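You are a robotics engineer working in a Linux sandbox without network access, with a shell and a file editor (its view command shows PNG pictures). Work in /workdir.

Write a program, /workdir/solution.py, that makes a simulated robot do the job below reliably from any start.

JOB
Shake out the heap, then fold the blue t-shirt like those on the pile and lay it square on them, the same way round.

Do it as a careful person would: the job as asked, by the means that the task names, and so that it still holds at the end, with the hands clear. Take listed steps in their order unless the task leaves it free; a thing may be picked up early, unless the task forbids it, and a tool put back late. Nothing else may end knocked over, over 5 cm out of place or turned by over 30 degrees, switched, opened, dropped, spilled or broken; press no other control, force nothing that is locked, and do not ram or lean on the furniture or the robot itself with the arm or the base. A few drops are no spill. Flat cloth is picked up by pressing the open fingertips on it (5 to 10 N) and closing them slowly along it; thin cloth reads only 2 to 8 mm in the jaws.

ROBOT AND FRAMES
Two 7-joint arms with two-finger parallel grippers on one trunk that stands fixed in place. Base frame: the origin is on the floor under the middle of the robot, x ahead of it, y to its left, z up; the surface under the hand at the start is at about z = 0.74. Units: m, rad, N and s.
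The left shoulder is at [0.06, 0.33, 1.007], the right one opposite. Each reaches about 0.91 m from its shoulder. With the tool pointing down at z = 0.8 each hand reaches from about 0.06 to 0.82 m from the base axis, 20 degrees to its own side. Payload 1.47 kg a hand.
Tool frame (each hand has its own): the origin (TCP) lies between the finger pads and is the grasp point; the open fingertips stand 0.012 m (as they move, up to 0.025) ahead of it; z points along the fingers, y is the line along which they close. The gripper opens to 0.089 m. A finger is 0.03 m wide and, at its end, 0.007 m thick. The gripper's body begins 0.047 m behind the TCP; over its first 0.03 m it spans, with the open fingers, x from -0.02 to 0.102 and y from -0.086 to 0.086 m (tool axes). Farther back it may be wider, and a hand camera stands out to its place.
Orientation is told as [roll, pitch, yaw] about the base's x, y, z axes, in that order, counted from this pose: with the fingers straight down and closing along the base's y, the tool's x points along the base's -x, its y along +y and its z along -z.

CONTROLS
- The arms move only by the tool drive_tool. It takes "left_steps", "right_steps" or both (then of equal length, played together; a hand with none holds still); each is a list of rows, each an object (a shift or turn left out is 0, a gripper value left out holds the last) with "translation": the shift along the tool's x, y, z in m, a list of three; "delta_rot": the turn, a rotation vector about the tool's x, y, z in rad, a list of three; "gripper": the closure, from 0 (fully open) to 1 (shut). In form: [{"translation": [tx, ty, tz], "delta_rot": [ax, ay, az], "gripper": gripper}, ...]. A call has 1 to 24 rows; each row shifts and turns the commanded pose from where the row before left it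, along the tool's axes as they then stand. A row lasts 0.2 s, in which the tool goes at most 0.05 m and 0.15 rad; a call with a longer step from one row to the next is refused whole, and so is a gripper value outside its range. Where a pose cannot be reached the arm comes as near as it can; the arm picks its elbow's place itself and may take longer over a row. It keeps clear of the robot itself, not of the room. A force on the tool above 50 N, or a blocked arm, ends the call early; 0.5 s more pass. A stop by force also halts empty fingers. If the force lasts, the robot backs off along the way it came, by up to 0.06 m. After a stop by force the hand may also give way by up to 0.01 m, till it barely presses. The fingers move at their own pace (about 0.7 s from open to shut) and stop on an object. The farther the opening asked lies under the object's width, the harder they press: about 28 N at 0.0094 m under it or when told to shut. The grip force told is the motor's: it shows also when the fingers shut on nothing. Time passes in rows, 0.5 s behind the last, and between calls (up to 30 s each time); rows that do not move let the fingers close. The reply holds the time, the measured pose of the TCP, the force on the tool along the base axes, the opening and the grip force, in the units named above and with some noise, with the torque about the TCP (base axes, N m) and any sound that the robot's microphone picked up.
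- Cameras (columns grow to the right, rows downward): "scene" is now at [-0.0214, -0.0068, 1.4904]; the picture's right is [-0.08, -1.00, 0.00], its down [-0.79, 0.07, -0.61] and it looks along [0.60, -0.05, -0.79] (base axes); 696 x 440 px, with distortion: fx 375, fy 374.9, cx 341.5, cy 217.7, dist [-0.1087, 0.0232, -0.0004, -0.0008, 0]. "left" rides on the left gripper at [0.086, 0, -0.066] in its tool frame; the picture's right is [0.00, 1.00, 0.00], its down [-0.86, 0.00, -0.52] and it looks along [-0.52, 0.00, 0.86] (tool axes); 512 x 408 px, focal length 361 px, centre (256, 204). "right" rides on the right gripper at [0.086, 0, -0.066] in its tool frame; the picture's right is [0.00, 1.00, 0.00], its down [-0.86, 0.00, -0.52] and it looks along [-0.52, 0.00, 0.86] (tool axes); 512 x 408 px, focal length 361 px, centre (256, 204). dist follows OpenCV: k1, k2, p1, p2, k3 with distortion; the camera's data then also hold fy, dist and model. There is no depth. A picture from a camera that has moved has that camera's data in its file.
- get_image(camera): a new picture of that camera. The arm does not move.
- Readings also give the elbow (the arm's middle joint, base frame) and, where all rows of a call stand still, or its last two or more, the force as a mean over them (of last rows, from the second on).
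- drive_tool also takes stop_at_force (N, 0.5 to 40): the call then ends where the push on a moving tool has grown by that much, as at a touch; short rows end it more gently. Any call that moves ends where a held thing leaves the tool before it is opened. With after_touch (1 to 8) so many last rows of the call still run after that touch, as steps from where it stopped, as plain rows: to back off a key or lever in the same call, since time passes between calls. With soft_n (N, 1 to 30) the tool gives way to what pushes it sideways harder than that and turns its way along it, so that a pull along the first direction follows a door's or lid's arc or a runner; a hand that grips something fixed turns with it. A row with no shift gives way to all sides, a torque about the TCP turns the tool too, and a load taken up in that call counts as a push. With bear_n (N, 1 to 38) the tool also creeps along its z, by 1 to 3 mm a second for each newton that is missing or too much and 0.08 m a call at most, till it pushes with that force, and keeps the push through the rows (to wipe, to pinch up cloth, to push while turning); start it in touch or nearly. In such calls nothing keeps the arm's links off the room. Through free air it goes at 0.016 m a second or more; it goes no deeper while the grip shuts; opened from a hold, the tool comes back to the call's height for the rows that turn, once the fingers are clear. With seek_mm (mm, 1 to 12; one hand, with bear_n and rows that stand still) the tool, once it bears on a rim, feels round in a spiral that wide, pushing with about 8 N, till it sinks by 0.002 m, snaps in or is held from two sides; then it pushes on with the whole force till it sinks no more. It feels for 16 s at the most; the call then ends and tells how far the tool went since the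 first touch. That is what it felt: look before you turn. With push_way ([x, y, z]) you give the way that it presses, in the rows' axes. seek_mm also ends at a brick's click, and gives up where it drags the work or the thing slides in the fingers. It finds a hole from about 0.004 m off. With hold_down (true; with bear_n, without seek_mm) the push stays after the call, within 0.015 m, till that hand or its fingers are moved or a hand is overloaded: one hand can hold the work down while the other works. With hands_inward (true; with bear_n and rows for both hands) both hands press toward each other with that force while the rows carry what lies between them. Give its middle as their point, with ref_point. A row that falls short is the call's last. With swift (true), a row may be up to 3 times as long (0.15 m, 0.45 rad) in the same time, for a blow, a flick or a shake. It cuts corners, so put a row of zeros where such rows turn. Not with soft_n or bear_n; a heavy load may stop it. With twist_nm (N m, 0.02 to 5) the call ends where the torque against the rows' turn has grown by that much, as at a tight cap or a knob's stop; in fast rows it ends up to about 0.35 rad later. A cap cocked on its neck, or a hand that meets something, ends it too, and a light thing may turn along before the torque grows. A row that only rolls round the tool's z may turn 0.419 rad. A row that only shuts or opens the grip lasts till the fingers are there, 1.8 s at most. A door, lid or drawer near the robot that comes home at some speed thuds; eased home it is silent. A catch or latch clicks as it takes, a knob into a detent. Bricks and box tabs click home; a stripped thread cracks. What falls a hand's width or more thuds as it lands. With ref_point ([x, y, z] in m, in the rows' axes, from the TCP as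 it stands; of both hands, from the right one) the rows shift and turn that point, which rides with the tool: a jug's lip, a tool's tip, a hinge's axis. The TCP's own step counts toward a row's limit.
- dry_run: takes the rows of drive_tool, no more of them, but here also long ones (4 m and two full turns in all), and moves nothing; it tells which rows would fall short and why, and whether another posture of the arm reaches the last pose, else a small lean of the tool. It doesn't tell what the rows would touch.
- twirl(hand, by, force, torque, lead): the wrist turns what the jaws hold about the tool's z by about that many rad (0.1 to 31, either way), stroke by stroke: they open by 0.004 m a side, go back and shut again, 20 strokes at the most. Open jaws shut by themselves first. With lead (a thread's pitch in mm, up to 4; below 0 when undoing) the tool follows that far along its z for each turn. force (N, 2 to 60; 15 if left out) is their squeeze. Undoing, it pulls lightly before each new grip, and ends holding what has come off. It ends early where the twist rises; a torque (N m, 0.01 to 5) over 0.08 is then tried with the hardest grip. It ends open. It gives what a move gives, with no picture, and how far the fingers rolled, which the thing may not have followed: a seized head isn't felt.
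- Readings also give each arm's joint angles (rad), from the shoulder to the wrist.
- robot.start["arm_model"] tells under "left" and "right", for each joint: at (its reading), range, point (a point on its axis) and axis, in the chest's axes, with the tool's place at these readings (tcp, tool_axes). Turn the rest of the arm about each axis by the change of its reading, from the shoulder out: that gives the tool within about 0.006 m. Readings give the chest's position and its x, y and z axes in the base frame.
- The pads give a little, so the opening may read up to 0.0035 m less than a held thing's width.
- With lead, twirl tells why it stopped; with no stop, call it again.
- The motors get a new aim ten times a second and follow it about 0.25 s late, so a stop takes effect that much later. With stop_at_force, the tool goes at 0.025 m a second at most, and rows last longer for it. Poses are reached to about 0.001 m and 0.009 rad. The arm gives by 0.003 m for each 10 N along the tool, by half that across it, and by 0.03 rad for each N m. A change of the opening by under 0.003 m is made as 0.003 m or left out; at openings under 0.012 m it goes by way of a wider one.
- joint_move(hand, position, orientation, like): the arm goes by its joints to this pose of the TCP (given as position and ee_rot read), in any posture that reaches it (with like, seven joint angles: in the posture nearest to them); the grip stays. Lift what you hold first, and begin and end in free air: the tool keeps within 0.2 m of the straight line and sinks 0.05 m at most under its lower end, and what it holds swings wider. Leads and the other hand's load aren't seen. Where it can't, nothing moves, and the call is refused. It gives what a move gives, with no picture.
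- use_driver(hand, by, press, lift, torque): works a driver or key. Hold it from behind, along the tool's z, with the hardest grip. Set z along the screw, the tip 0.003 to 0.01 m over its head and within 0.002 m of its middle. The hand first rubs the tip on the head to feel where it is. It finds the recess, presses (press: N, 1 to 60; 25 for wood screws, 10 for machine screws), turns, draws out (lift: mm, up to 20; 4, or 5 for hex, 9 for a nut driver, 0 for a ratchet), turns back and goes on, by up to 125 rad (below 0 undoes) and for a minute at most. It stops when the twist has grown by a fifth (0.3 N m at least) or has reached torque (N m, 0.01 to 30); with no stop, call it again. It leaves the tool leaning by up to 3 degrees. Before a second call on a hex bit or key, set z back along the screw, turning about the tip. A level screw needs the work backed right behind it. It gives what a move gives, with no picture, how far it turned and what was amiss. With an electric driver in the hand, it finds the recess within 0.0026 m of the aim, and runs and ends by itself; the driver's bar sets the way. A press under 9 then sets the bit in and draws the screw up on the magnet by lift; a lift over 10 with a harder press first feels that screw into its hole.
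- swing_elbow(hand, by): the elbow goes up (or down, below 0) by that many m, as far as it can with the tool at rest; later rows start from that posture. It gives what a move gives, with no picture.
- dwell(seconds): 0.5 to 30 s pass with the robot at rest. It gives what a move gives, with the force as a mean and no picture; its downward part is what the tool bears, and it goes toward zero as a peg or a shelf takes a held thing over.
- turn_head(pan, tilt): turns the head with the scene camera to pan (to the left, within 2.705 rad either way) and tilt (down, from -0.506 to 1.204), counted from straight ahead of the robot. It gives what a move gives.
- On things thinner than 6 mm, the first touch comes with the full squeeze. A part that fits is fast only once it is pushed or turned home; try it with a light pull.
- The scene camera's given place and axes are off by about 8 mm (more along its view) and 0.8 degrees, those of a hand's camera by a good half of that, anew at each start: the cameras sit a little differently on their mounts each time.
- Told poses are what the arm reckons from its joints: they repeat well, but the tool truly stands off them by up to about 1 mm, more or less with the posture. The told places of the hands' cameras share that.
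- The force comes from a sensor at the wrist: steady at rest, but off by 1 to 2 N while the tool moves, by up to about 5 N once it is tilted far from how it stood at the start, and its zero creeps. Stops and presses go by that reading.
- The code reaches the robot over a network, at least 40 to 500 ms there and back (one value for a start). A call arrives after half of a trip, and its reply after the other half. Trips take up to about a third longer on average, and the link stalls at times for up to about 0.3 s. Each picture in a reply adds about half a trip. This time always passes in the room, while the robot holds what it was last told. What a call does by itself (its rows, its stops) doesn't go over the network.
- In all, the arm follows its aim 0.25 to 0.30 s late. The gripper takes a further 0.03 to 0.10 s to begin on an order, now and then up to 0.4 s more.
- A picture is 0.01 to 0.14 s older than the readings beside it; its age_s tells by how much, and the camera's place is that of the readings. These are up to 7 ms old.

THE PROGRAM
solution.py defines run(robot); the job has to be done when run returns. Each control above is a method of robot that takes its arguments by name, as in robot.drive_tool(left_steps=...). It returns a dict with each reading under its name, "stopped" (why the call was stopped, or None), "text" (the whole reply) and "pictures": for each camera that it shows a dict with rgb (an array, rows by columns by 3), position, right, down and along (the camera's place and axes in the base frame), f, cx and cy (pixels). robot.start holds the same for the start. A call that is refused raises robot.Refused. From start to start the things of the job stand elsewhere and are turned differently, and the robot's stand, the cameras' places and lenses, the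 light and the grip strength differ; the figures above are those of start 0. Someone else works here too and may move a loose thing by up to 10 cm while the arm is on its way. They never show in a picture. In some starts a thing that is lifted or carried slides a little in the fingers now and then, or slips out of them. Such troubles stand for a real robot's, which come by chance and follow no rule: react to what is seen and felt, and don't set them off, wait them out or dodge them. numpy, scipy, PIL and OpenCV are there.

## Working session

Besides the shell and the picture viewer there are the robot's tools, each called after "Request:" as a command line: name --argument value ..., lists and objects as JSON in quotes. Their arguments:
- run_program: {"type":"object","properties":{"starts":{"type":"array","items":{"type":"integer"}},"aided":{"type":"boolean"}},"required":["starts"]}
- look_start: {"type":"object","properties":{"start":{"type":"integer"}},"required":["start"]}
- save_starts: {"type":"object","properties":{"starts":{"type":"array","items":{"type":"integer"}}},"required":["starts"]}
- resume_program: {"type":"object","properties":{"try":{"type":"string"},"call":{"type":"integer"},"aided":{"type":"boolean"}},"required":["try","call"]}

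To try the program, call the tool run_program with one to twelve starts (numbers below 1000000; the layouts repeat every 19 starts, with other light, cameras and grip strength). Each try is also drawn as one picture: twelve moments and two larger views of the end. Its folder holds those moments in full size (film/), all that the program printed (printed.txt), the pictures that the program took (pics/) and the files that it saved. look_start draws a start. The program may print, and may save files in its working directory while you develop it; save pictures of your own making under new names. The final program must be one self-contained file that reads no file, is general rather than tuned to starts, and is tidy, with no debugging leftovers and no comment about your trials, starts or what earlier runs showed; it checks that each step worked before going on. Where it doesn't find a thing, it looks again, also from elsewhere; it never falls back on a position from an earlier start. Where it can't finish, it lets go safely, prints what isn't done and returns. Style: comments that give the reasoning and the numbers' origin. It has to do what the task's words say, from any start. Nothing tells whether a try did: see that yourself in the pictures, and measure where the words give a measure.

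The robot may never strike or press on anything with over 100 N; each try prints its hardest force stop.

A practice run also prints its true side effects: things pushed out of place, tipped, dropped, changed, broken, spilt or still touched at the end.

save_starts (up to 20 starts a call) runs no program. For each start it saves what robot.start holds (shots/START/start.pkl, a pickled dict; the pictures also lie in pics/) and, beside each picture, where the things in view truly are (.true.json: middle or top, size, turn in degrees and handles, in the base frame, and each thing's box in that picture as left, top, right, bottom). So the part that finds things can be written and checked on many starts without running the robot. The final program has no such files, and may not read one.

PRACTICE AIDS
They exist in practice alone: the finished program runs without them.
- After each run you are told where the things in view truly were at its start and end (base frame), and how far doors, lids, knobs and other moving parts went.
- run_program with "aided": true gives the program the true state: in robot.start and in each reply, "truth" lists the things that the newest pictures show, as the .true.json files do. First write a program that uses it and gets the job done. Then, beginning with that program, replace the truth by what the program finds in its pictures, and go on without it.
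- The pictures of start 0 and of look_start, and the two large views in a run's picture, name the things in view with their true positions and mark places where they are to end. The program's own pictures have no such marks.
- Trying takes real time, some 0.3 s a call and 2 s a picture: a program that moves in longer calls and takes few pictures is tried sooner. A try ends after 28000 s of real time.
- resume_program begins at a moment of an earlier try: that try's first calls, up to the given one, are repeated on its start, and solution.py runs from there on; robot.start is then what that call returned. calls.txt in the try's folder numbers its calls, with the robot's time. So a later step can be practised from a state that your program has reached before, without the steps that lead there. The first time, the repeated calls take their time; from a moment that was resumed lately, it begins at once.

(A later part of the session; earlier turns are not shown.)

```bash
cd /workdir; ls; cat b.sh; cat src/p1_arms.py src/p2_eyes.py
```

```text
__pycache__
b.sh
crop.py
e1.py
e10.py
e11.py
e12.py
e13.py
e14.py
e15.py
e16.py
e17.py
e18.py
e19.py
e2.py
e20.py
e21.py
e22.py
e3.py
e4.py
e5.py
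e6.py
e7.py
e8.py
e9.py
geo.py
heaps.py
last.sh
lib.py
lib0.py
lib1.py
mk.sh
ov.py
pics
runs
sheet.py
shots
solution.py
src
st.py
start0
t1.py
t2.py
t3.py
t4.py
t5.py
t6.py
t7.py
v2.py
zoom.py
#!/bin/bash
# b.sh parts... : join the parts and the dev hooks into solution.py
cd /workdir/src; cat "$@" dev.py > ../solution.py; python3 -m py_compile ../solution.py
"""Shake out a heaped t-shirt, fold it like those on the pile and lay it square on them."""
from collections import namedtuple
from itertools import combinations

import cv2
import numpy as np
from scipy import ndimage
from scipy.optimize import least_squares
from scipy.spatial.transform import Rotation

HANDS = ("left", "right")
SIDE = {"left": 1, "right": -1}
SHOULDER = {hand: np.array([0.06, 0.33 * side, 1.007]) for hand, side in SIDE.items()}
QUARTER = np.pi / 2


class Setback(Exception):
    """A step did not come out as it should; the job goes on from a new look."""


def heading(angle):
    return np.array([np.cos(angle), np.sin(angle)])


def bearing(vector):
    return np.arctan2(vector[1], vector[0])


def unit(vector):
    return vector / max(np.linalg.norm(vector), 1e-9)


def wrap(angle, period=2 * np.pi):
    return (angle + period / 2) % period - period / 2


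# ------------------------------------------------------------------------------- arms

TIP = 0.025          # the shut fingertips stand this far ahead of the TCP
JAWS = 0.089         # widest opening
# From the arm model: the wrist's centre lies 0.247 m behind the TCP and 0.076 m off its
# axis, and comes at most 0.649 m from the shoulder. Poses are planned well short of that.
EASY_STRETCH, FULL_STRETCH = 0.62, 0.642
DOWN = np.diag([1.0, -1.0, -1.0])         # fingers down, closing along y, camera on the far side
READ_ZERO = np.diag([-1.0, 1.0, -1.0])    # the pose from which the robot counts its angles


class Pose(namedtuple("Pose", "tip turn lean grip", defaults=((0.0, 0.0), None))):
    """Place of the fingertips, turn about the vertical, and the way and angle they lean."""

    @property
    def axes(self):
        tilt = Rotation.from_rotvec([self.lean[1], -self.lean[0], 0])
        return (tilt * Rotation.from_euler("z", self.turn)).as_matrix() @ DOWN

    @property
    def tcp(self):
        return self.tip - TIP * self.axes[:, 2]

    def shifted(self, x=0.0, y=0.0, z=0.0):
        return self._replace(tip=self.tip + np.array([x, y, z]))

    def opened(self, width):
        return self._replace(grip=1 - width / JAWS)

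    def toward(self, goal, share):
        mixed = (a + share * np.subtract(b, a) for a, b in zip(self[:3], goal[:3]))
        return Pose(*mixed, goal.grip)


def azimuth(hand, point):
    return bearing(point[:2] - SHOULDER[hand][:2])


def stretch(hand, pose):
    """How far from the shoulder the wrist must be for this pose."""
    along = pose.axes[:, 2]
    arm = pose.tip - (TIP + 0.247) * along - SHOULDER[hand]
    return np.hypot(arm @ along, np.linalg.norm(np.cross(arm, along)) - 0.076)


def reaching(hand, xy, z, turn=None):
    """A pose with the fingertips there, leaning away from the shoulder no more than it must."""
    tip = np.array([xy[0], xy[1], z])
    away = azimuth(hand, tip)
    poses = []
    for tilt in np.arange(0, 1.6, 0.04):
        poses.append(Pose(tip, away if turn is None else turn, tilt * heading(away)))
        if stretch(hand, poses[-1]) < EASY_STRETCH:
            return poses[-1]
    return min(poses, key=lambda pose: stretch(hand, pose))


def touching(hand, xy, z, turn, freedom=0.0):
    """A pose with both fingertips on the level z, as near to this turn as the reach allows.

    It may lean only about the line of closing, and little to the side of the hand's camera.
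    """
    options = [(abs(change) + 0.4 * abs(tilt), turn + change, tilt)
               for change in np.linspace(-freedom, freedom, 1 + 2 * int(freedom / 0.15))
               for tilt in np.arange(-5, 16) * 0.08]
    for _, own_turn, tilt in sorted(options):
        # A leaning finger touches with the rounded corner of its end, 0.0115 m off its middle.
        tip = np.array([xy[0], xy[1], z + 0.0115 * np.sin(abs(tilt))])
        pose = Pose(tip, own_turn, tilt * heading(own_turn))
        if stretch(hand, pose) < EASY_STRETCH:
            return pose
    raise Setback(f"the {hand} hand cannot reach the cloth")


class Arms:
    """Moves the hands through poses; drive_tool's rows count from the last commanded pose."""

    def __init__(self, robot):
        self.robot = robot
        self.reading = dict(robot.start)
        self.pose = {hand: self.measured(hand) for hand in HANDS}

    def call(self, control, **arguments):
        reply = getattr(self.robot, control)(**arguments)
        self.reading.update(reply)
        return reply

    def measured(self, hand):
        axes = Rotation.from_euler("xyz", self.reading[hand + "_ee_rot"]).as_matrix() @ READ_ZERO
        tip = np.array(self.reading[hand + "_position"]) + TIP * axes[:, 2]
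        lean = np.arccos(np.clip(-axes[2, 2], -1, 1)) * unit(axes[:2, 2])
        turn = bearing((Pose(tip, 0.0, lean).axes @ DOWN).T @ axes[:, 0])
        away = azimuth(hand, tip)
        return Pose(tip, away + wrap(turn - away), lean)

    def width(self, hand):
        return self.reading[hand + "_grip_width"]

    def move(self, *stations, step=0.048, **options):
        """Go through stations, each a dict of hand: pose. Tells whether a touch ended the way."""
        paths = {hand: [self.pose[hand]] for hand in stations[0]}
        swing = 0.42 if options.get("swift") else 0.14
        for station in stations:
            count = 1
            for hand, goal in station.items():
                start = paths[hand][-1]
                angle = abs(goal.turn - start.turn) + np.linalg.norm(np.subtract(goal.lean, start.lean))
                way = np.linalg.norm(goal.tip - start.tip) + TIP * angle
                count = max(count, int(np.ceil(way / step)), int(np.ceil(angle / swing)))
            for hand, goal in station.items():
                start = paths[hand][-1]
                paths[hand] += [start.toward(goal, (k + 1) / count) for k in range(count)]
        for first in range(0, len(next(iter(paths.values()))) - 1, 24):
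            parts = {hand: path[first:first + 25] for hand, path in paths.items()}
            rows = {hand + "_steps": list(map(self.row, part, part[1:])) for hand, part in parts.items()}
            reply = self.call("drive_tool", **rows, **options)
            actual = {hand: self.measured(hand) for hand in parts}
            miss = max(np.linalg.norm(actual[hand].tip - parts[hand][-1].tip) for hand in parts)
            log_move(self, parts, actual, reply)  #dev
            if reply["stopped"] or miss > 0.015:
                self.pose.update(actual)
                if "stop_at_force" in options and "as much as was asked" in reply["text"]:
                    return True
                raise Setback(reply["stopped"] or "a hand fell short of its goal")
            self.pose.update({hand: part[-1]._replace(grip=None) for hand, part in parts.items()})
        return False

    @staticmethod
    def row(start, goal):
        row = {"translation": (start.axes.T @ (goal.tcp - start.tcp)).tolist(),
               "delta_rot": Rotation.from_matrix(start.axes.T @ goal.axes).as_rotvec().tolist()}
        if goal.grip is not None:
            row["gripper"] = float(goal.grip)
        return row

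    def park(self, hands=HANDS):
        """Take the hands out of the head camera's view and back to the plain elbow-up posture."""
        goals = {hand: Pose(np.array([0.46, 0.58 * SIDE[hand], 1.08]), 0.56 * SIDE[hand]).opened(JAWS)
                 for hand in hands}
        for hand, goal in goals.items():
            angles = Rotation.from_matrix(goal.axes @ READ_ZERO).as_euler("xyz")
            self.call("joint_move", hand=hand, position=goal.tcp.tolist(), orientation=angles.tolist(),
                      like=[-0.56, -0.1, 0, 1.8, 0, 1.45, 0])
            self.pose[hand] = self.measured(hand)
            log('   park', hand, self.reading['clock'], self.reading[hand + '_joint angles'])  #dev


# ------------------------------------------------------------------------------- seeing

CELL = 0.0025                          # a cell of the top view, about one pixel on the table
ORIGIN = np.array([0.12, -0.95])       # the top view covers all that the hands can reach
GRID = ORIGIN + CELL * np.stack(np.mgrid[:420, :780], axis=-1)


class Camera:
    """A picture with its camera; the mount's error is a shift and a turn in the camera's axes."""

    def __init__(self, picture, error=np.zeros(6)):
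        self.picture = picture
        axes = np.array([picture["right"], picture["down"], picture["along"]], float).T
        self.place = np.array(picture["position"]) + axes @ error[:3]
        self.axes = axes @ Rotation.from_rotvec(error[3:]).as_matrix()

    def project(self, points):
        picture = self.picture
        x, y, z = np.moveaxis((points - self.place) @ self.axes, -1, 0)
        x, y = x / z, y / z
        k1, k2, p1, p2, k3 = picture.get("dist", np.zeros(5))
        r2 = x * x + y * y
        scale = 1 + r2 * (k1 + r2 * (k2 + r2 * k3))
        u = x * scale + 2 * p1 * x * y + p2 * (r2 + 2 * x * x)
        v = y * scale + 2 * p2 * x * y + p1 * (r2 + 2 * y * y)
        return np.stack([picture["f"] * u + picture["cx"],
                         picture.get("fy", picture["f"]) * v + picture["cy"]], axis=-1)

    def sample(self, points):
        pixels = self.project(points).astype(np.float32)
        return cv2.remap(self.picture["rgb"].astype(np.float32), pixels, None, cv2.INTER_LINEAR)

    def top_view(self, z):
        """The picture as it would look from above if all of it lay at the height z."""
        return self.sample(np.dstack([GRID, np.full(GRID.shape[:2], z)]))

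    def find_fingertips(self, pose):
        """The pixel where the shut black fingertips show, sought 20 px around where they should."""
        zoom, half, search = 4, 22, 20
        centre = np.round(self.project(pose.tip))

        def outline(length):
            box = np.array([[x, y, z] for x in (-0.015, 0.015) for y in (-0.0075, 0.0075) for z in (-length, 0)])
            pixels = (self.project(pose.tip + box @ pose.axes.T) - centre + half + 0.5) * zoom - 0.5
            canvas = np.zeros(((2 * half + 1) * zoom,) * 2, np.uint8)
            return cv2.fillConvexPoly(canvas, cv2.convexHull(np.round(pixels).astype(np.int32)), 1) > 0

        inside = outline(0.015)
        around = (ndimage.distance_transform_edt(~inside) < 2.5 * zoom) & ~outline(0.06)
        kernel = (around / around.sum() - inside / inside.sum()).astype(np.float32)
        light = self.picture["rgb"].max(axis=2).astype(np.float32)
        patch = cv2.getRectSubPix(light, (2 * (half + search) + 1,) * 2, tuple(centre))
        patch = cv2.resize(patch, None, fx=zoom, fy=zoom, interpolation=cv2.INTER_CUBIC)
        # Capped, so that the bright print or table counts no more than blue cloth.
        patch = np.minimum(patch, np.float32(np.median(patch)))
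        score = cv2.GaussianBlur(cv2.matchTemplate(patch, kernel, cv2.TM_CCORR), (0, 0), zoom / 2)
        return self.project(pose.tip) + np.array(cv2.minMaxLoc(score)[3]) / zoom - search


def mount_error(sightings):
    """The camera's error that explains (picture, point, pixel) sightings best, and the misses in px."""
    spread = np.array([0.008] * 3 + [np.radians(0.8)] * 3)      # as the robot's data sheet gives it

    def misses(error):
        return np.array([Camera(picture, error).project(point) - pixel for picture, point, pixel in sightings])

    fit = least_squares(lambda scaled: np.r_[misses(scaled * spread).ravel() / 0.5, scaled / 2],
                        np.zeros(6), loss="soft_l1")
    return fit.x * spread, np.linalg.norm(misses(fit.x * spread), axis=1)
```

```bash
cd /workdir; cat src/p3_find.py
```

```text
# The garment, measured on top views of it lying flat and of the pile.
HALF_WIDTH, LENGTH, AREA = 0.175, 0.48, 0.18
FOLDED_WIDTH, FOLDED_LENGTH = 0.215, 0.244
PILE_HEIGHT = 0.05             # the board and two shirts
PILE_TEXT = np.array([-0.081, 0.001])      # the line of text from the pile's middle: to the collar, to the left


class Place(namedtuple("Place", "point angle")):
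    """A point on the table with a direction; for a shirt that is the way to its collar."""

    def at(self, ahead=0.0, left=0.0):
        return self.point + ahead * heading(self.angle) + left * heading(self.angle + QUARTER)

    def local(self, points):
        """How far ahead and how far to the left these points lie."""
        return (points - self.point) @ heading(self.angle), (points - self.point) @ heading(self.angle + QUARTER)


def disc(radius):
    return cv2.getStructuringElement(cv2.MORPH_ELLIPSE, (2 * int(radius / CELL) + 1,) * 2)


def pieces(mask):
    """The connected parts of a mask, the largest first, without specks."""
    labels, _ = ndimage.label(mask)
    sizes = np.bincount(labels.ravel())[1:]
    return [labels == k + 1 for k in np.argsort(-sizes) if sizes[k] * CELL ** 2 > 0.0005]


def is_blue(colour):
    """Under any light the cloth has some 1.65 times the table's share of blue; cut halfway."""
    return colour[..., 2] > 1.3 * colour[..., 0] + 0.02


class View:
    """A top view at one height, with its colours told as multiples of the table's own."""

    def __init__(self, camera, z):
        self.camera, self.z = camera, z
        top = camera.top_view(z)
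        middle = (abs(GRID[..., 0] - 0.75) < 0.3) & (abs(GRID[..., 1] - 0.05) < 0.4)
        blueness = np.log((top[..., 2] + 4) / (top[..., 0] + 4))
        bare = middle & (blueness < np.percentile(blueness[middle], 40))
        self.table_colour = np.median(top[bare], axis=0)
        self.colour = cv2.GaussianBlur(top / self.table_colour, (0, 0), 0.7)
        self.blue = is_blue(self.colour)
        self.cloth = ndimage.binary_fill_holes(cv2.morphologyEx(self.blue.astype(np.uint8), cv2.MORPH_CLOSE, disc(0.005)))

    def near_edge(self):
        """The table's front edge: coming from the middle, the first sharp line across the view."""
        strip = np.log(self.colour[:, abs(GRID[0, :, 1]) < 0.3, 1] + 0.05)
        steps = np.median(strip[2:] - strip[:-2], axis=1)
        x = GRID[1:-1, 0, 0]
        return max(x[(steps > 0.08) & (x < 0.6)], default=ORIGIN[0])

    def prints(self):
        """Each print in view, a white pot over a line of text, as the Place of that line."""
        red = self.colour[..., 0]
        found = []
        for pot in pieces(self.cloth & ~self.blue & (self.colour[..., 1] > 1.1)):
            if not 0.002 < pot.sum() * CELL ** 2 < 0.006:
                continue
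            centre = GRID[pot].mean(axis=0)
            near = (np.linalg.norm(GRID - centre, axis=-1) < 0.095) & ndimage.binary_erosion(self.cloth, iterations=2)
            plain = np.median(red[near & self.blue])
            ink = np.clip(red / plain - 1.25, 0, 1) * (near & ~ndimage.binary_dilation(pot, iterations=3))
            if ink.sum() < 20:
                continue
            line = Place(centre, bearing(centre - np.tensordot(ink, GRID, 2) / ink.sum()))
            line = Place(line.at(-0.048), line.angle)       # the text stands 0.048 m under the pot's middle
            for band in (0.02, 0.014, 0.014):
                weight = ink * (abs(line.local(GRID)[0]) < band) + 1e-12
                point = np.tensordot(weight, GRID, 2) / weight.sum()
                spreads, ways = np.linalg.eigh(np.cov(GRID.reshape(-1, 2).T, aweights=weight.ravel()))
                line = Place(point, line.angle + wrap(bearing(ways[:, 0]) - line.angle, np.pi))
            # A whole line is 0.13 m long and so spreads by 0.13 / sqrt(12) = 0.038 m.
            if 0.03 < np.sqrt(spreads[1]) < 0.045 and abs(line.local(centre)[0] - 0.048) < 0.012:
                found.append(line)
        return found

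    def pile(self):
        """The pile's Place: the print that has the dark board showing around it, or None."""
        board = ~self.cloth & (self.colour[..., 1] < 0.65)
        best, most = None, 0.002 / CELL ** 2
        for line in self.prints():
            place = Place(line.at(*-PILE_TEXT), line.angle)
            ahead, left = place.local(GRID)
            count = (board & (abs(ahead) < 0.17) & (abs(left) < 0.15)).sum()
            if count > most:
                best, most = place, count
        return best

    def covered_by(self, pile, foot, height, margin):
        """The cells that a box on the pile's place hides in this view."""
        eye = self.camera.place
        corners = np.array([[*pile.at(a * (FOLDED_LENGTH / 2 + margin), b * (FOLDED_WIDTH / 2 + margin)), z]
                            for a in (-1, 1) for b in (-1, 1) for z in (foot, foot + height)])
        seen = eye[:2] + (corners[:, :2] - eye[:2]) * ((eye[2] - self.z) / (eye[2] - corners[:, 2:]))
        cells = np.round((seen - ORIGIN) / CELL)[:, ::-1].astype(np.int32)
        return cv2.fillConvexPoly(np.zeros(GRID.shape[:2], np.uint8), cv2.convexHull(cells), 1) > 0


class Outline:
    """The shirt's outline on the table, and the places on it that are worth taking hold of."""

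    def __init__(self, mask):
        self.mask = mask
        self.points = GRID[mask]
        self.area = len(self.points) * CELL ** 2
        self.middle = self.points.mean(axis=0)

    def inside(self, corner, depth):
        """A point so far inside a corner, toward the cloth around it."""
        around = self.points[np.linalg.norm(self.points - corner, axis=1) < 0.05]
        return corner + depth * unit(around.mean(axis=0) - corner)

    def loose_end(self):
        """The end that sticks out farthest from the bulk: most likely a sleeve or a corner."""
        depth = ndimage.distance_transform_edt(self.mask) * CELL
        from_bulk = ndimage.distance_transform_edt(depth < min(0.045, 0.8 * depth.max()))
        return self.inside(self.points[from_bulk[self.mask].argmax()], 0.022)

    def farthest(self, way):
        return self.inside(self.points[(self.points @ way).argmax()], 0.02)

    def wide_corners(self):
        """Two corners to open a shirt that lies doubled over its diagonal.

        It then shows as a triangle. The diagonal runs from a sleeve to a hem corner, and the
        apex is the other sleeve or its shoulder; the apex's longer side joins the sleeves.
        """
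        hull = cv2.convexHull(self.points.astype(np.float32))
        hull = cv2.approxPolyDP(hull, 0.004, True)[:, 0].astype(float)
        corners = max(combinations(hull, 3), key=lambda three: abs(np.linalg.det(np.subtract(three[1:], three[0]))))
        sides = sorted(combinations(corners, 2), key=lambda two: np.linalg.norm(two[0] - two[1]))
        return [self.inside(corner, 0.02) for corner in sides[1]]

    def hem(self):
        """(fit, corners): where a straight end of the body's width with square corners fits best."""
        cell = 2 * CELL
        image = cv2.resize(self.mask.astype(np.float32), None, fx=0.5, fy=0.5, interpolation=cv2.INTER_AREA)
        offsets = cell * np.stack(np.mgrid[-50:51, -50:51], axis=-1)
        best = (-1, None)
        for angle in np.radians(np.arange(0, 360, 4)):
            ahead, left = Place(np.zeros(2), angle).local(offsets)
            depth = np.minimum(ahead, 0.168 - abs(left))     # a laid hem is some 0.335 m wide
            inner = (depth > 0.008) & (depth < 0.035) & (ahead < 0.13)
            outer = (depth < -0.012) & (depth > -0.04) & (ahead < 0.13)
            score = cv2.filter2D(image, -1, (inner / inner.sum() - outer / outer.sum()).astype(np.float32),
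                                 borderType=cv2.BORDER_CONSTANT)
            cells = np.unravel_index(score.argmax(), score.shape)
            if score[cells] > best[0]:
                best = (score[cells], Place(ORIGIN + cell * np.array(cells) + CELL / 2, angle))
        fit, hem = best
        ahead, left = hem.local(self.points)
        corners = [self.points[(side * left - ahead - (abs(ahead - 0.03) > 0.06) - (abs(left) > 0.2)).argmax()]
                   for side in (1, -1)]
        return fit, [self.inside(corner, 0.025) for corner in corners]

    def sides(self, line, start, end):
        """Where the two side edges run between two distances ahead of a line: (ahead, left, right)."""
        ahead, left = line.local(self.points)
        rows = [(a, left[band].max(), left[band].min()) for a in np.arange(start, end, 0.01)
                if (band := abs(ahead - a) < CELL).any()]
        return np.array(rows).reshape(-1, 3).T
```

```bash
cd /workdir; cat src/p4_job.py; cat src/dev.py
```

```text
# ------------------------------------------------------------------------------- the job

PINCH = 0.04         # opening for a pinch: it gathers a ridge 0.02 m high
EMPTY = 0.001        # two plies read about 0.003 m in the jaws, nothing reads 0
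CREASE = 0.04        # the pile's shirts are halved this far under the line of text
# The held fold's way over the pile: (right of its left edge, over its top).
SWEEP = ((0, 0.38), (0.06, 0.36), (0.14, 0.285), (0.2, 0.225), (0.27, 0.15))
RETURN = ((0.2, 0.185), (0.12, 0.15), (0.005, 0.025))


class Job:
    def __init__(self, robot):
        self.arms = Arms(robot)
        self.error = np.zeros(6)
        self.table = 0.74
        self.near = None
        self.pile = None

    # --- getting to know the place

    def camera(self):
        return Camera(self.arms.call("get_image", camera="scene")["pictures"]["scene"], self.error)

    def prepare(self):
        self.arms.call("turn_head", pan=0.0, tilt=0.97)
        self.arms.park()
        self.calibrate()
        self.arms.park()

    def calibrate(self):
        """Correct the head camera by the fingertips, shown to it all over the working area."""
        sightings = []
        for spots in (((0.42, 0.36), (0.40, -0.12)), ((0.78, 0.30), (0.76, -0.10)), ((0.55, 0.15), (0.50, -0.50))):
            station = {}
            for hand, spot in zip(HANDS, np.array(spots)):
                turn = azimuth(hand, spot) - 0.9 * SIDE[hand]     # side-on, so the arm hides nothing
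                station[hand] = Pose(np.array([*spot, self.table + 0.16]), turn, 0.9 * heading(turn), 1.0)
            self.arms.move(station)
            camera = self.camera()
            for hand in HANDS:
                pose = self.arms.measured(hand)
                sightings.append((camera.picture, pose.tip, camera.find_fingertips(pose)))
        self.error, misses = mount_error(sightings)
        log('err', np.round(self.error, 4).tolist(), 'miss', np.round(misses, 2).tolist())  #dev

    def look(self):
        """The table's top view and the shirt's outline in it; also follows the pile."""
        camera = self.camera()
        self.pile = View(camera, self.table + PILE_HEIGHT).pile() or self.pile
        # Left of `clear` the table stays free of the board, even once that is pushed into reach.
        edge = 0.12 + self.lacking_reach()
        self.clear = max(self.pile.at(ahead, edge)[1] for ahead in (-0.14, 0.15))
        self.lane = max(0.03, self.clear + 0.23)
        view = View(camera, self.table + 0.005)
        self.near = self.near or view.near_edge()
        free = ~view.covered_by(self.pile, self.table, PILE_HEIGHT, 0.015) & (GRID[..., 0] > self.near - 0.03)
        shirt = Outline(pieces(view.cloth & free)[0])
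        snap(self, view, shirt)  #dev
        return view, shirt

    # --- holding cloth

    def over(self, hand, xy, height, turn=None):
        return reaching(hand, xy, self.table + height, turn)

    def raised(self, hands, height):
        return {hand: self.over(hand, self.arms.pose[hand].tip, height, self.arms.pose[hand].turn) for hand in hands}

    def check_hold(self, hands=HANDS):
        for hand in hands:
            if self.arms.width(hand) < EMPTY:
                raise Setback(f"the {hand} hand has no cloth")

    def pinch(self, poses, thick=False):
        """Press the open fingertips on the cloth, shut them along it and lift a little."""
        mark(poses)  #dev
        above = {hand: self.over(hand, pose.tip, 0.14, pose.turn).opened(PINCH) for hand, pose in poses.items()}
        pressed = {hand: pose.shifted(z=-0.0015) for hand, pose in poses.items()}
        near = {hand: pose.shifted(z=0.025) for hand, pose in poses.items()}
        if thick:
            self.arms.move(above, near)
            self.arms.move(pressed, stop_at_force=8)
        else:
            self.arms.move(above, near, pressed, pressed)
        # The fingertips come forward by 0.0015 m as they shut, so the hand rises by as much.
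        self.arms.move({hand: self.arms.pose[hand].shifted(z=0.0015).opened(0) for hand in poses})
        self.arms.move(self.raised(poses, 0.07))
        self.check_hold(poses)

    def pinch_ends(self, points):
        """Take one point with each hand, closing along the line between them."""
        left, right = sorted(points, key=lambda point: -point[1])
        turn = bearing(left - right) - QUARTER
        self.pinch({hand: touching(hand, point, self.table, turn, QUARTER) for hand, point in zip(HANDS, (left, right))})

    def release(self, hands=HANDS):
        self.arms.move({hand: self.arms.pose[hand].opened(0.03) for hand in hands})
        height = max(self.arms.pose[hand].tip[2] for hand in hands) - self.table
        self.arms.move(self.raised(hands, height + 0.05), self.raised(hands, height + 0.17))
        self.arms.park(hands)

    def span(self):
        return np.linalg.norm(self.arms.pose["left"].tip[:2] - self.arms.pose["right"].tip[:2])

    def abreast(self, x, height, span):
        """Both hands side by side over the lane."""
        spots = {hand: np.array([x, self.lane + SIDE[hand] * span / 2]) for hand in HANDS}
        return {hand: self.over(hand, spot, height, azimuth(hand, np.array([0.8, spot[1]]))) for hand, spot in spots.items()}

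    def farthest_x(self, height, span):
        for x in np.arange(0.92, 0.6, -0.01):
            poses = self.abreast(x, height, span)
            # Lying flatter than 1.15 rad, the wrist would come near the table.
            if all(stretch(hand, pose) < EASY_STRETCH and (height > 0.1 or np.linalg.norm(pose.lean) < 1.15)
                   for hand, pose in poses.items()):
                break
        return x

    def shake(self, hands):
        rest = {hand: self.arms.pose[hand] for hand in hands}
        dipped = {hand: pose.shifted(x=-0.06, z=-0.10) for hand, pose in rest.items()}
        self.arms.move(*[dipped, dipped, rest, rest] * 2, step=0.14, swift=True)

    # --- shaking out

    def draw_out(self, shirt):
        """Hang the shirt by a loose end, lay it out long and take its other end as well."""
        end = shirt.loose_end()
        turn = wrap(bearing(end - shirt.middle) - QUARTER, np.pi)
        self.pinch({"left": touching("left", end, self.table, turn, QUARTER)}, thick=True)
        x, y = max(0.5, self.near + 0.2), self.lane - 0.13
        # The longest way across the shirt, sleeve to far hem corner, is 0.55 m.
        self.arms.move(self.raised(["left"], 0.3), {"left": self.over("left", (x, y), 0.66, 0.0)})
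        self.shake(["left"])
        self.arms.move({"left": self.over("left", (x, y), 0.58, 0.0)}, {"left": self.over("left", (x, y + 0.62), 0.07, 0.0)})
        self.check_hold(["left"])
        _, shirt = self.look()
        end = shirt.farthest(heading(-QUARTER))
        self.pinch({"right": touching("right", end, self.table, 0.0, QUARTER)}, thick=True)

    def hang_taut(self):
        """Lift the shirt by both hands, shake it and stretch it; gives the span between the hands."""
        span = self.span()
        self.arms.move(self.raised(HANDS, 0.16), self.abreast(0.55, 0.56, span - 0.02))
        self.shake(HANDS)
        self.check_hold()
        self.arms.move(self.abreast(0.55, 0.56, 0.62), stop_at_force=3)
        self.check_hold()
        log('  taut', round(span, 3), '->', round(self.span(), 3))  #dev
        return self.span() - 0.012

    def faces_robot(self, view, span):
        """Whether the shirt, hanging by its hem, shows its print, which is 0.3 m from the hem."""
        self.arms.move(self.abreast(0.55, 0.52, span))
        y, z = np.meshgrid(np.linspace(-0.06, 0.06, 25), np.linspace(0.15, 0.29, 29))
        chest = self.camera().sample(np.dstack([np.full_like(y, 0.55), self.lane + y, self.table + z]))
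        share = 1 - is_blue(chest / view.table_colour).mean()
        log('  print share', round(share, 2)); log_truth(self.arms)  #dev
        return share > 0.1

    def lay(self, span, length, outward=True):
        """Draw the hanging shirt down on the table; the side that trails comes to lie on top.

        It goes down at about 45 degrees and is then dragged, which pulls the last loop flat.
        """
        top, drag = 0.45, 0.12
        if outward:
            start, end = 0.27, min(max(self.near, 0.33) + length + drag, self.farthest_x(0.03, span))
        else:
            start = min(self.near + length + drag + 0.06, self.farthest_x(top, span))
            end, drag = start - length - drag - 0.04, -drag
        line = zip(np.linspace(start, end - drag, 6), np.linspace(top, 0.06, 6))
        self.arms.move(self.abreast(start, top + 0.05, span), *(self.abreast(x, height, span) for x, height in line),
                       self.abreast(end, 0.03, span))
        self.check_hold()
        self.release()

    def middle_line(self, view, shirt):
        """If the shirt lies open and face up: the Place of the crease that halves it. Else None."""
        for line in view.prints():
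            ahead, left, right = shirt.sides(line, -0.13, -0.02)
            log('  line', np.round(line.point, 3), round(np.degrees(line.angle), 1), 'W', np.round(left - right, 3))  #dev
            if len(ahead) < 11 or np.median(left - right) < 0.315 or shirt.area < 0.72 * AREA:
                continue
            slope, offset = np.polyfit(ahead + CREASE, (left + right) / 2, 1)
            log('  slope', round(np.degrees(slope), 1), 'offset', round(offset, 3))  #dev
            # Where the cloth lies sheared, text and sides disagree; the crease goes between them.
            if abs(slope) < 0.14 and abs(offset) < 0.02 and abs(np.cos(line.angle)) > 0.5:
                return Place(line.at(-CREASE, offset), line.angle + slope / 2)
        return None

    def shake_out(self, view, shirt):
        """One step toward a shirt that lies open and face up."""
        fit, corners = shirt.hem()
        log('STATE area', round(shirt.area, 3), 'hem', round(fit, 2))  #dev
        if fit > 0.85:
            self.pinch_ends(corners)
            span = self.hang_taut()
            self.lay(span, 0.44, self.faces_robot(view, span))
            return
        if shirt.area > 0.45 * AREA:
            self.pinch_ends(shirt.wide_corners())
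        else:
            self.draw_out(shirt)
        self.lay(self.hang_taut(), 0.32)

    # --- folding

    def carrying(self, place, offsets, z, turn):
        """Both hands at their offsets (ahead, left) from a place."""
        return {hand: reaching(hand, place.at(*offset), z, turn) for hand, offset in offsets.items()}

    def fold_in_half(self, crease):
        """Lift the shirt by its middle, so that it hangs doubled, and lay it with the collar to the right."""
        angle = wrap(crease.angle + QUARTER) - QUARTER
        side = np.sign(np.cos(angle))
        offsets = {hand: np.array([0, 0.15 * side * SIDE[hand]]) for hand in HANDS}
        self.pinch({hand: touching(hand, crease.at(*offset), self.table, angle + QUARTER)
                    for hand, offset in offsets.items()})
        offsets = {hand: 1.02 * offset for hand, offset in offsets.items()}      # just taut

        def bar(point, angle, height):
            return self.carrying(Place(point, angle), offsets, self.table + height, angle + QUARTER)

        start = np.array([max(self.near + 0.2, 0.52), max(self.clear + 0.02, -0.17)])
        self.arms.move(bar(crease.point, angle, 0.12), bar(crease.point, angle, 0.28),
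                       bar((crease.point + start) / 2, (angle - QUARTER) / 2, 0.29), bar(start, -QUARTER, 0.265))
        self.check_hold()
        log_truth(self.arms)  #dev
        # Both halves touch with their ends and are drawn flat; a hand that leans far stops higher.
        end = bar(start + (0, 0.28), -QUARTER, 0.015)
        end = {hand: pose.shifted(z=0.05 * max(0, np.linalg.norm(pose.lean) - 0.7)) for hand, pose in end.items()}
        self.arms.move(*(bar(start + (0, lead), -QUARTER, height) for lead, height in ((0.02, 0.235), (0.1, 0.18), (0.19, 0.1))),
                       end, step=0.035)
        self.check_hold()
        self.release()

    def halved(self, view, shirt):
        """If the shirt lies folded in half: the Place of the middle of its crease, and its length."""
        for line in view.prints():
            ahead, left = line.local(shirt.points)
            across = np.arange(-0.12, 0.121, 0.01)
            bands = [abs(left - spot) < CELL for spot in across]
            if not all(band.any() for band in bands):
                continue
            edge = np.array([ahead[band].min() for band in bands])
            slope, offset = np.polyfit(across, edge, 1)
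            length = ahead[abs(left) < 0.07].max() - offset
            log('  halved? slope', round(np.degrees(slope), 1), 'crease', round(offset, 3), 'len', round(length, 3), 'rough', round(np.std(edge - slope * across), 4), 'ang', round(np.degrees(line.angle), 1))  #dev
            if abs(slope) < 0.1 and -0.075 < offset < -0.025 and 0.225 < length < 0.275:
                return Place(line.at(offset, 0.003), line.angle - slope / 2), length
        return None

    def over_pile(self, pile, offsets, right, height):
        """The held fold so far right of the pile's left edge and so high over its top."""
        place = Place(pile.at(0, FOLDED_WIDTH / 2 - 0.012 - right), pile.angle)
        return self.carrying(place, offsets, self.table + PILE_HEIGHT + height, pile.angle)

    def lacking_reach(self):
        """How far to the left the pile must be for the left hand to reach over it."""
        for shift in np.arange(0, 0.35, 0.01):
            pile = Place(self.pile.at(0, shift), self.pile.angle)
            if stretch("left", self.over_pile(pile, {"left": (-0.1, 0)}, *SWEEP[-1])["left"]) < FULL_STRETCH:
                break
        return shift

    def slide_pile(self, shift):
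        """Push the board sideways (to the left above 0) with the right hand's open fingers."""
        side = np.sign(shift)
        turn = self.pile.angle - side * QUARTER      # the hand's camera faces away from the pile
        lean = -0.15 * heading(turn)                 # so that only the fingertips touch, and only the board

        def fingers(gap, height):
            # The board is 0.23 m wide and a finger 0.03 m; open fingertips end 0.013 m short of shut ones.
            spot = self.pile.at(0.004, 0.003 - side * (0.115 + 0.013 + gap))
            return {"right": Pose(np.array([*spot, self.table + height - 0.013]), turn, lean).opened(JAWS)}

        self.arms.move(fingers(0.03, 0.2), fingers(0.03, 0.07))
        if self.arms.move(fingers(0.03, 0.004), stop_at_force=5):
            raise Setback("something lies beside the board")
        self.arms.move(fingers(-abs(shift), 0.004), step=0.015)
        self.arms.move(fingers(0.03 - abs(shift), 0.004), fingers(0.04 - abs(shift), 0.2))
        self.arms.park(["right"])

    def fold_onto_pile(self, crease, length):
        """Lift the halved shirt by the line of its left fold and lay it on the pile in a zigzag.

        The left side hangs down behind that line. The right side touches first and is laid out
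        to the right; the hands then come back and lay the chest over it.
        """
        held = {"left": 0.018, "right": length - 0.045}      # at the crease and at the shoulder
        self.pinch({hand: touching(hand, crease.at(ahead, FOLDED_WIDTH / 2), self.table + 0.003, crease.angle)
                    for hand, ahead in held.items()})
        offsets = {hand: np.array([ahead - length / 2 - 0.001 * SIDE[hand], 0]) for hand, ahead in held.items()}
        line = crease.at(length / 2, FOLDED_WIDTH / 2)
        middle = crease.at(length / 2)
        halfway = (middle + self.pile.at(0, FOLDED_WIDTH / 2)) / 2
        self.arms.move(*(self.carrying(Place(point, angle), offsets, self.table + height, angle) for point, angle, height in (
            (0.7 * line + 0.3 * middle, crease.angle, 0.15), (middle, crease.angle, 0.33),
            (halfway, (crease.angle + self.pile.angle) / 2, 0.43))))
        self.check_hold()
        self.camera(); log_truth(self.arms)  #dev
        self.arms.move(*(self.over_pile(self.pile, offsets, *station) for station in SWEEP), step=0.04)
        self.arms.move(*(self.over_pile(self.pile, offsets, *station) for station in RETURN), step=0.035)
        self.check_hold()
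        self.release()

    def work(self):
        moved = 0
        for _ in range(6):
            try:
                view, shirt = self.look()
                if packet := self.halved(view, shirt):
                    if (shift := self.lacking_reach()) > 0:
                        log('PUSH', shift, self.pile)  #dev
                        self.slide_pile(shift + 0.015)
                        moved += shift + 0.015
                        view, shirt = self.look()
                        log('PUSHED', self.pile)  #dev
                        packet = self.halved(view, shirt)
                    self.fold_onto_pile(*packet)
                    break
                if crease := self.middle_line(view, shirt):
                    self.fold_in_half(crease)
                else:
                    self.shake_out(view, shirt)
            except Setback as setback:
                log('SETBACK', setback)  #dev
                self.put_down()
        final(self)  #dev
        if moved:
            self.slide_pile(-moved)
            self.pile = Place(self.pile.at(0, -moved), self.pile.angle)
            final(self)  #dev

    def put_down(self):
        """After a setback: lay what is still held on the free table, open both hands and park."""
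        holding = [hand for hand in HANDS if EMPTY < self.arms.width(hand) < 0.02]
        self.arms.move(self.raised(HANDS, max(0.2, *(self.arms.pose[hand].tip[2] - self.table for hand in HANDS))))
        if len(holding) == 2:
            return self.lay(min(self.span(), 0.5), 0.32)
        self.arms.park([hand for hand in HANDS if hand not in holding])
        for hand in holding:
            self.arms.move({hand: self.over(hand, (self.near + 0.12, self.lane), 0.55, 0.0)},
                           {hand: self.over(hand, (self.near + 0.4, self.lane), 0.04, 0.0)})
            self.release([hand])


def run(robot):
    job = Job(robot)
    job.prepare()
    job.work()

import time as _time, pickle as _pickle
_LOG=open('log.txt','a'); _T0=_time.time()
def log(*a): print(*a,file=_LOG,flush=True)
def log_move(arms,parts,actual,reply):
    s=f"   t={reply['clock']:.1f}/{_time.time()-_T0:.0f}"
    for h in parts:
        s+=f" | {h[0]} {np.round(actual[h].tip,3).tolist()} tn {actual[h].turn:.2f} ln {np.linalg.norm(actual[h].lean):.2f} e {np.linalg.norm(actual[h].tip-parts[h][-1].tip)*1000:.0f} F {reply[h+'_contact_force']} w {reply[h+'_grip_width']*1000:.1f}"
    log(s)
    if reply['stopped'] or 'short' in reply['text']: log('   !!',reply['stopped'],[l for l in reply['text'].split('\n') if 'short' in l])
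def truth(arms,name='blue t-shirt'):
    t=[t for t in arms.reading.get('truth',[]) if t['name']==name]
    return t[0] if t else None
def log_truth(arms):
    t=truth(arms)
    if t: log('  TRUTH',t.get('own_corners'),'neck',t.get('neck'),'top',t.get('top_z'),'open',t.get('lies_open'))
_SN=[]
def _save():
    ims=[]
    for im,txt in _SN:
        o=np.ascontiguousarray(im[::-1,::-1][40:400,130:560]); cv2.putText(o,txt,(3,14),0,0.5,(255,255,255),1); ims.append(o)
    cv2.imwrite('steps.png',np.hstack(ims)[...,::-1])
def _dot(im,p,c,r=0.006): im[np.linalg.norm(GRID-np.array(p[:2]),axis=-1)<r]=c
def snap(job,view,shirt):
    im=np.clip(view.camera.top_view(view.z),0,255).astype(np.uint8); im[shirt.mask&~ndimage.binary_erosion(shirt.mask)]=(255,255,0)
    t=truth(job.arms)
    if t and 'own_corners' in t:
        for q,c in zip(t['own_corners']+[t['neck']],[(255,128,0),(255,128,0),(0,255,0),(0,255,0),(255,0,255)]): _dot(im,q,c)
    _SN.append((im,f"{len(_SN)} t={job.arms.reading['clock']:.0f} A={shirt.area:.3f} open={t and t.get('lies_open')}")); _save()
    log('LOOK',len(_SN)-1); log_truth(job.arms)
    _pickle.dump(dict(pic=view.camera.picture,err=job.error,pile=tuple(job.pile),near=job.near,table=job.table,truth=job.arms.reading.get('truth')),open(f'look{len(_SN)-1:02d}.pkl','wb'))
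def mark(poses):
    for h,p in poses.items():
        for s in np.linspace(-0.02,0.02,17): _dot(_SN[-1][0],p.tip[:2]+s*heading(p.turn+QUARTER),(255,0,0) if h=='left' else (255,255,255),0.003)
    _save()
_NF=[0]
def final(job):
    cam=job.camera(); a=job.arms; log('FINAL'); log_truth(a)
    P=job.pile; turn=P.angle; lean=0.54*heading(turn)
    pose=Pose(np.array([*P.at(-0.045),job.table+0.36]),turn,lean).opened(JAWS)
    try: a.move({'right':pose})
    except Setback as e: log('view',e)
    pic=a.call('get_image',camera='right')['pictures']['right']
    _pickle.dump(dict(pic=cam.picture,hand=pic,err=job.error,pile=tuple(job.pile),near=job.near,table=job.table,truth=a.reading.get('truth')),open(f'final{_NF[0]}.pkl','wb')); _NF[0]+=1
    a.park(['right'])
```

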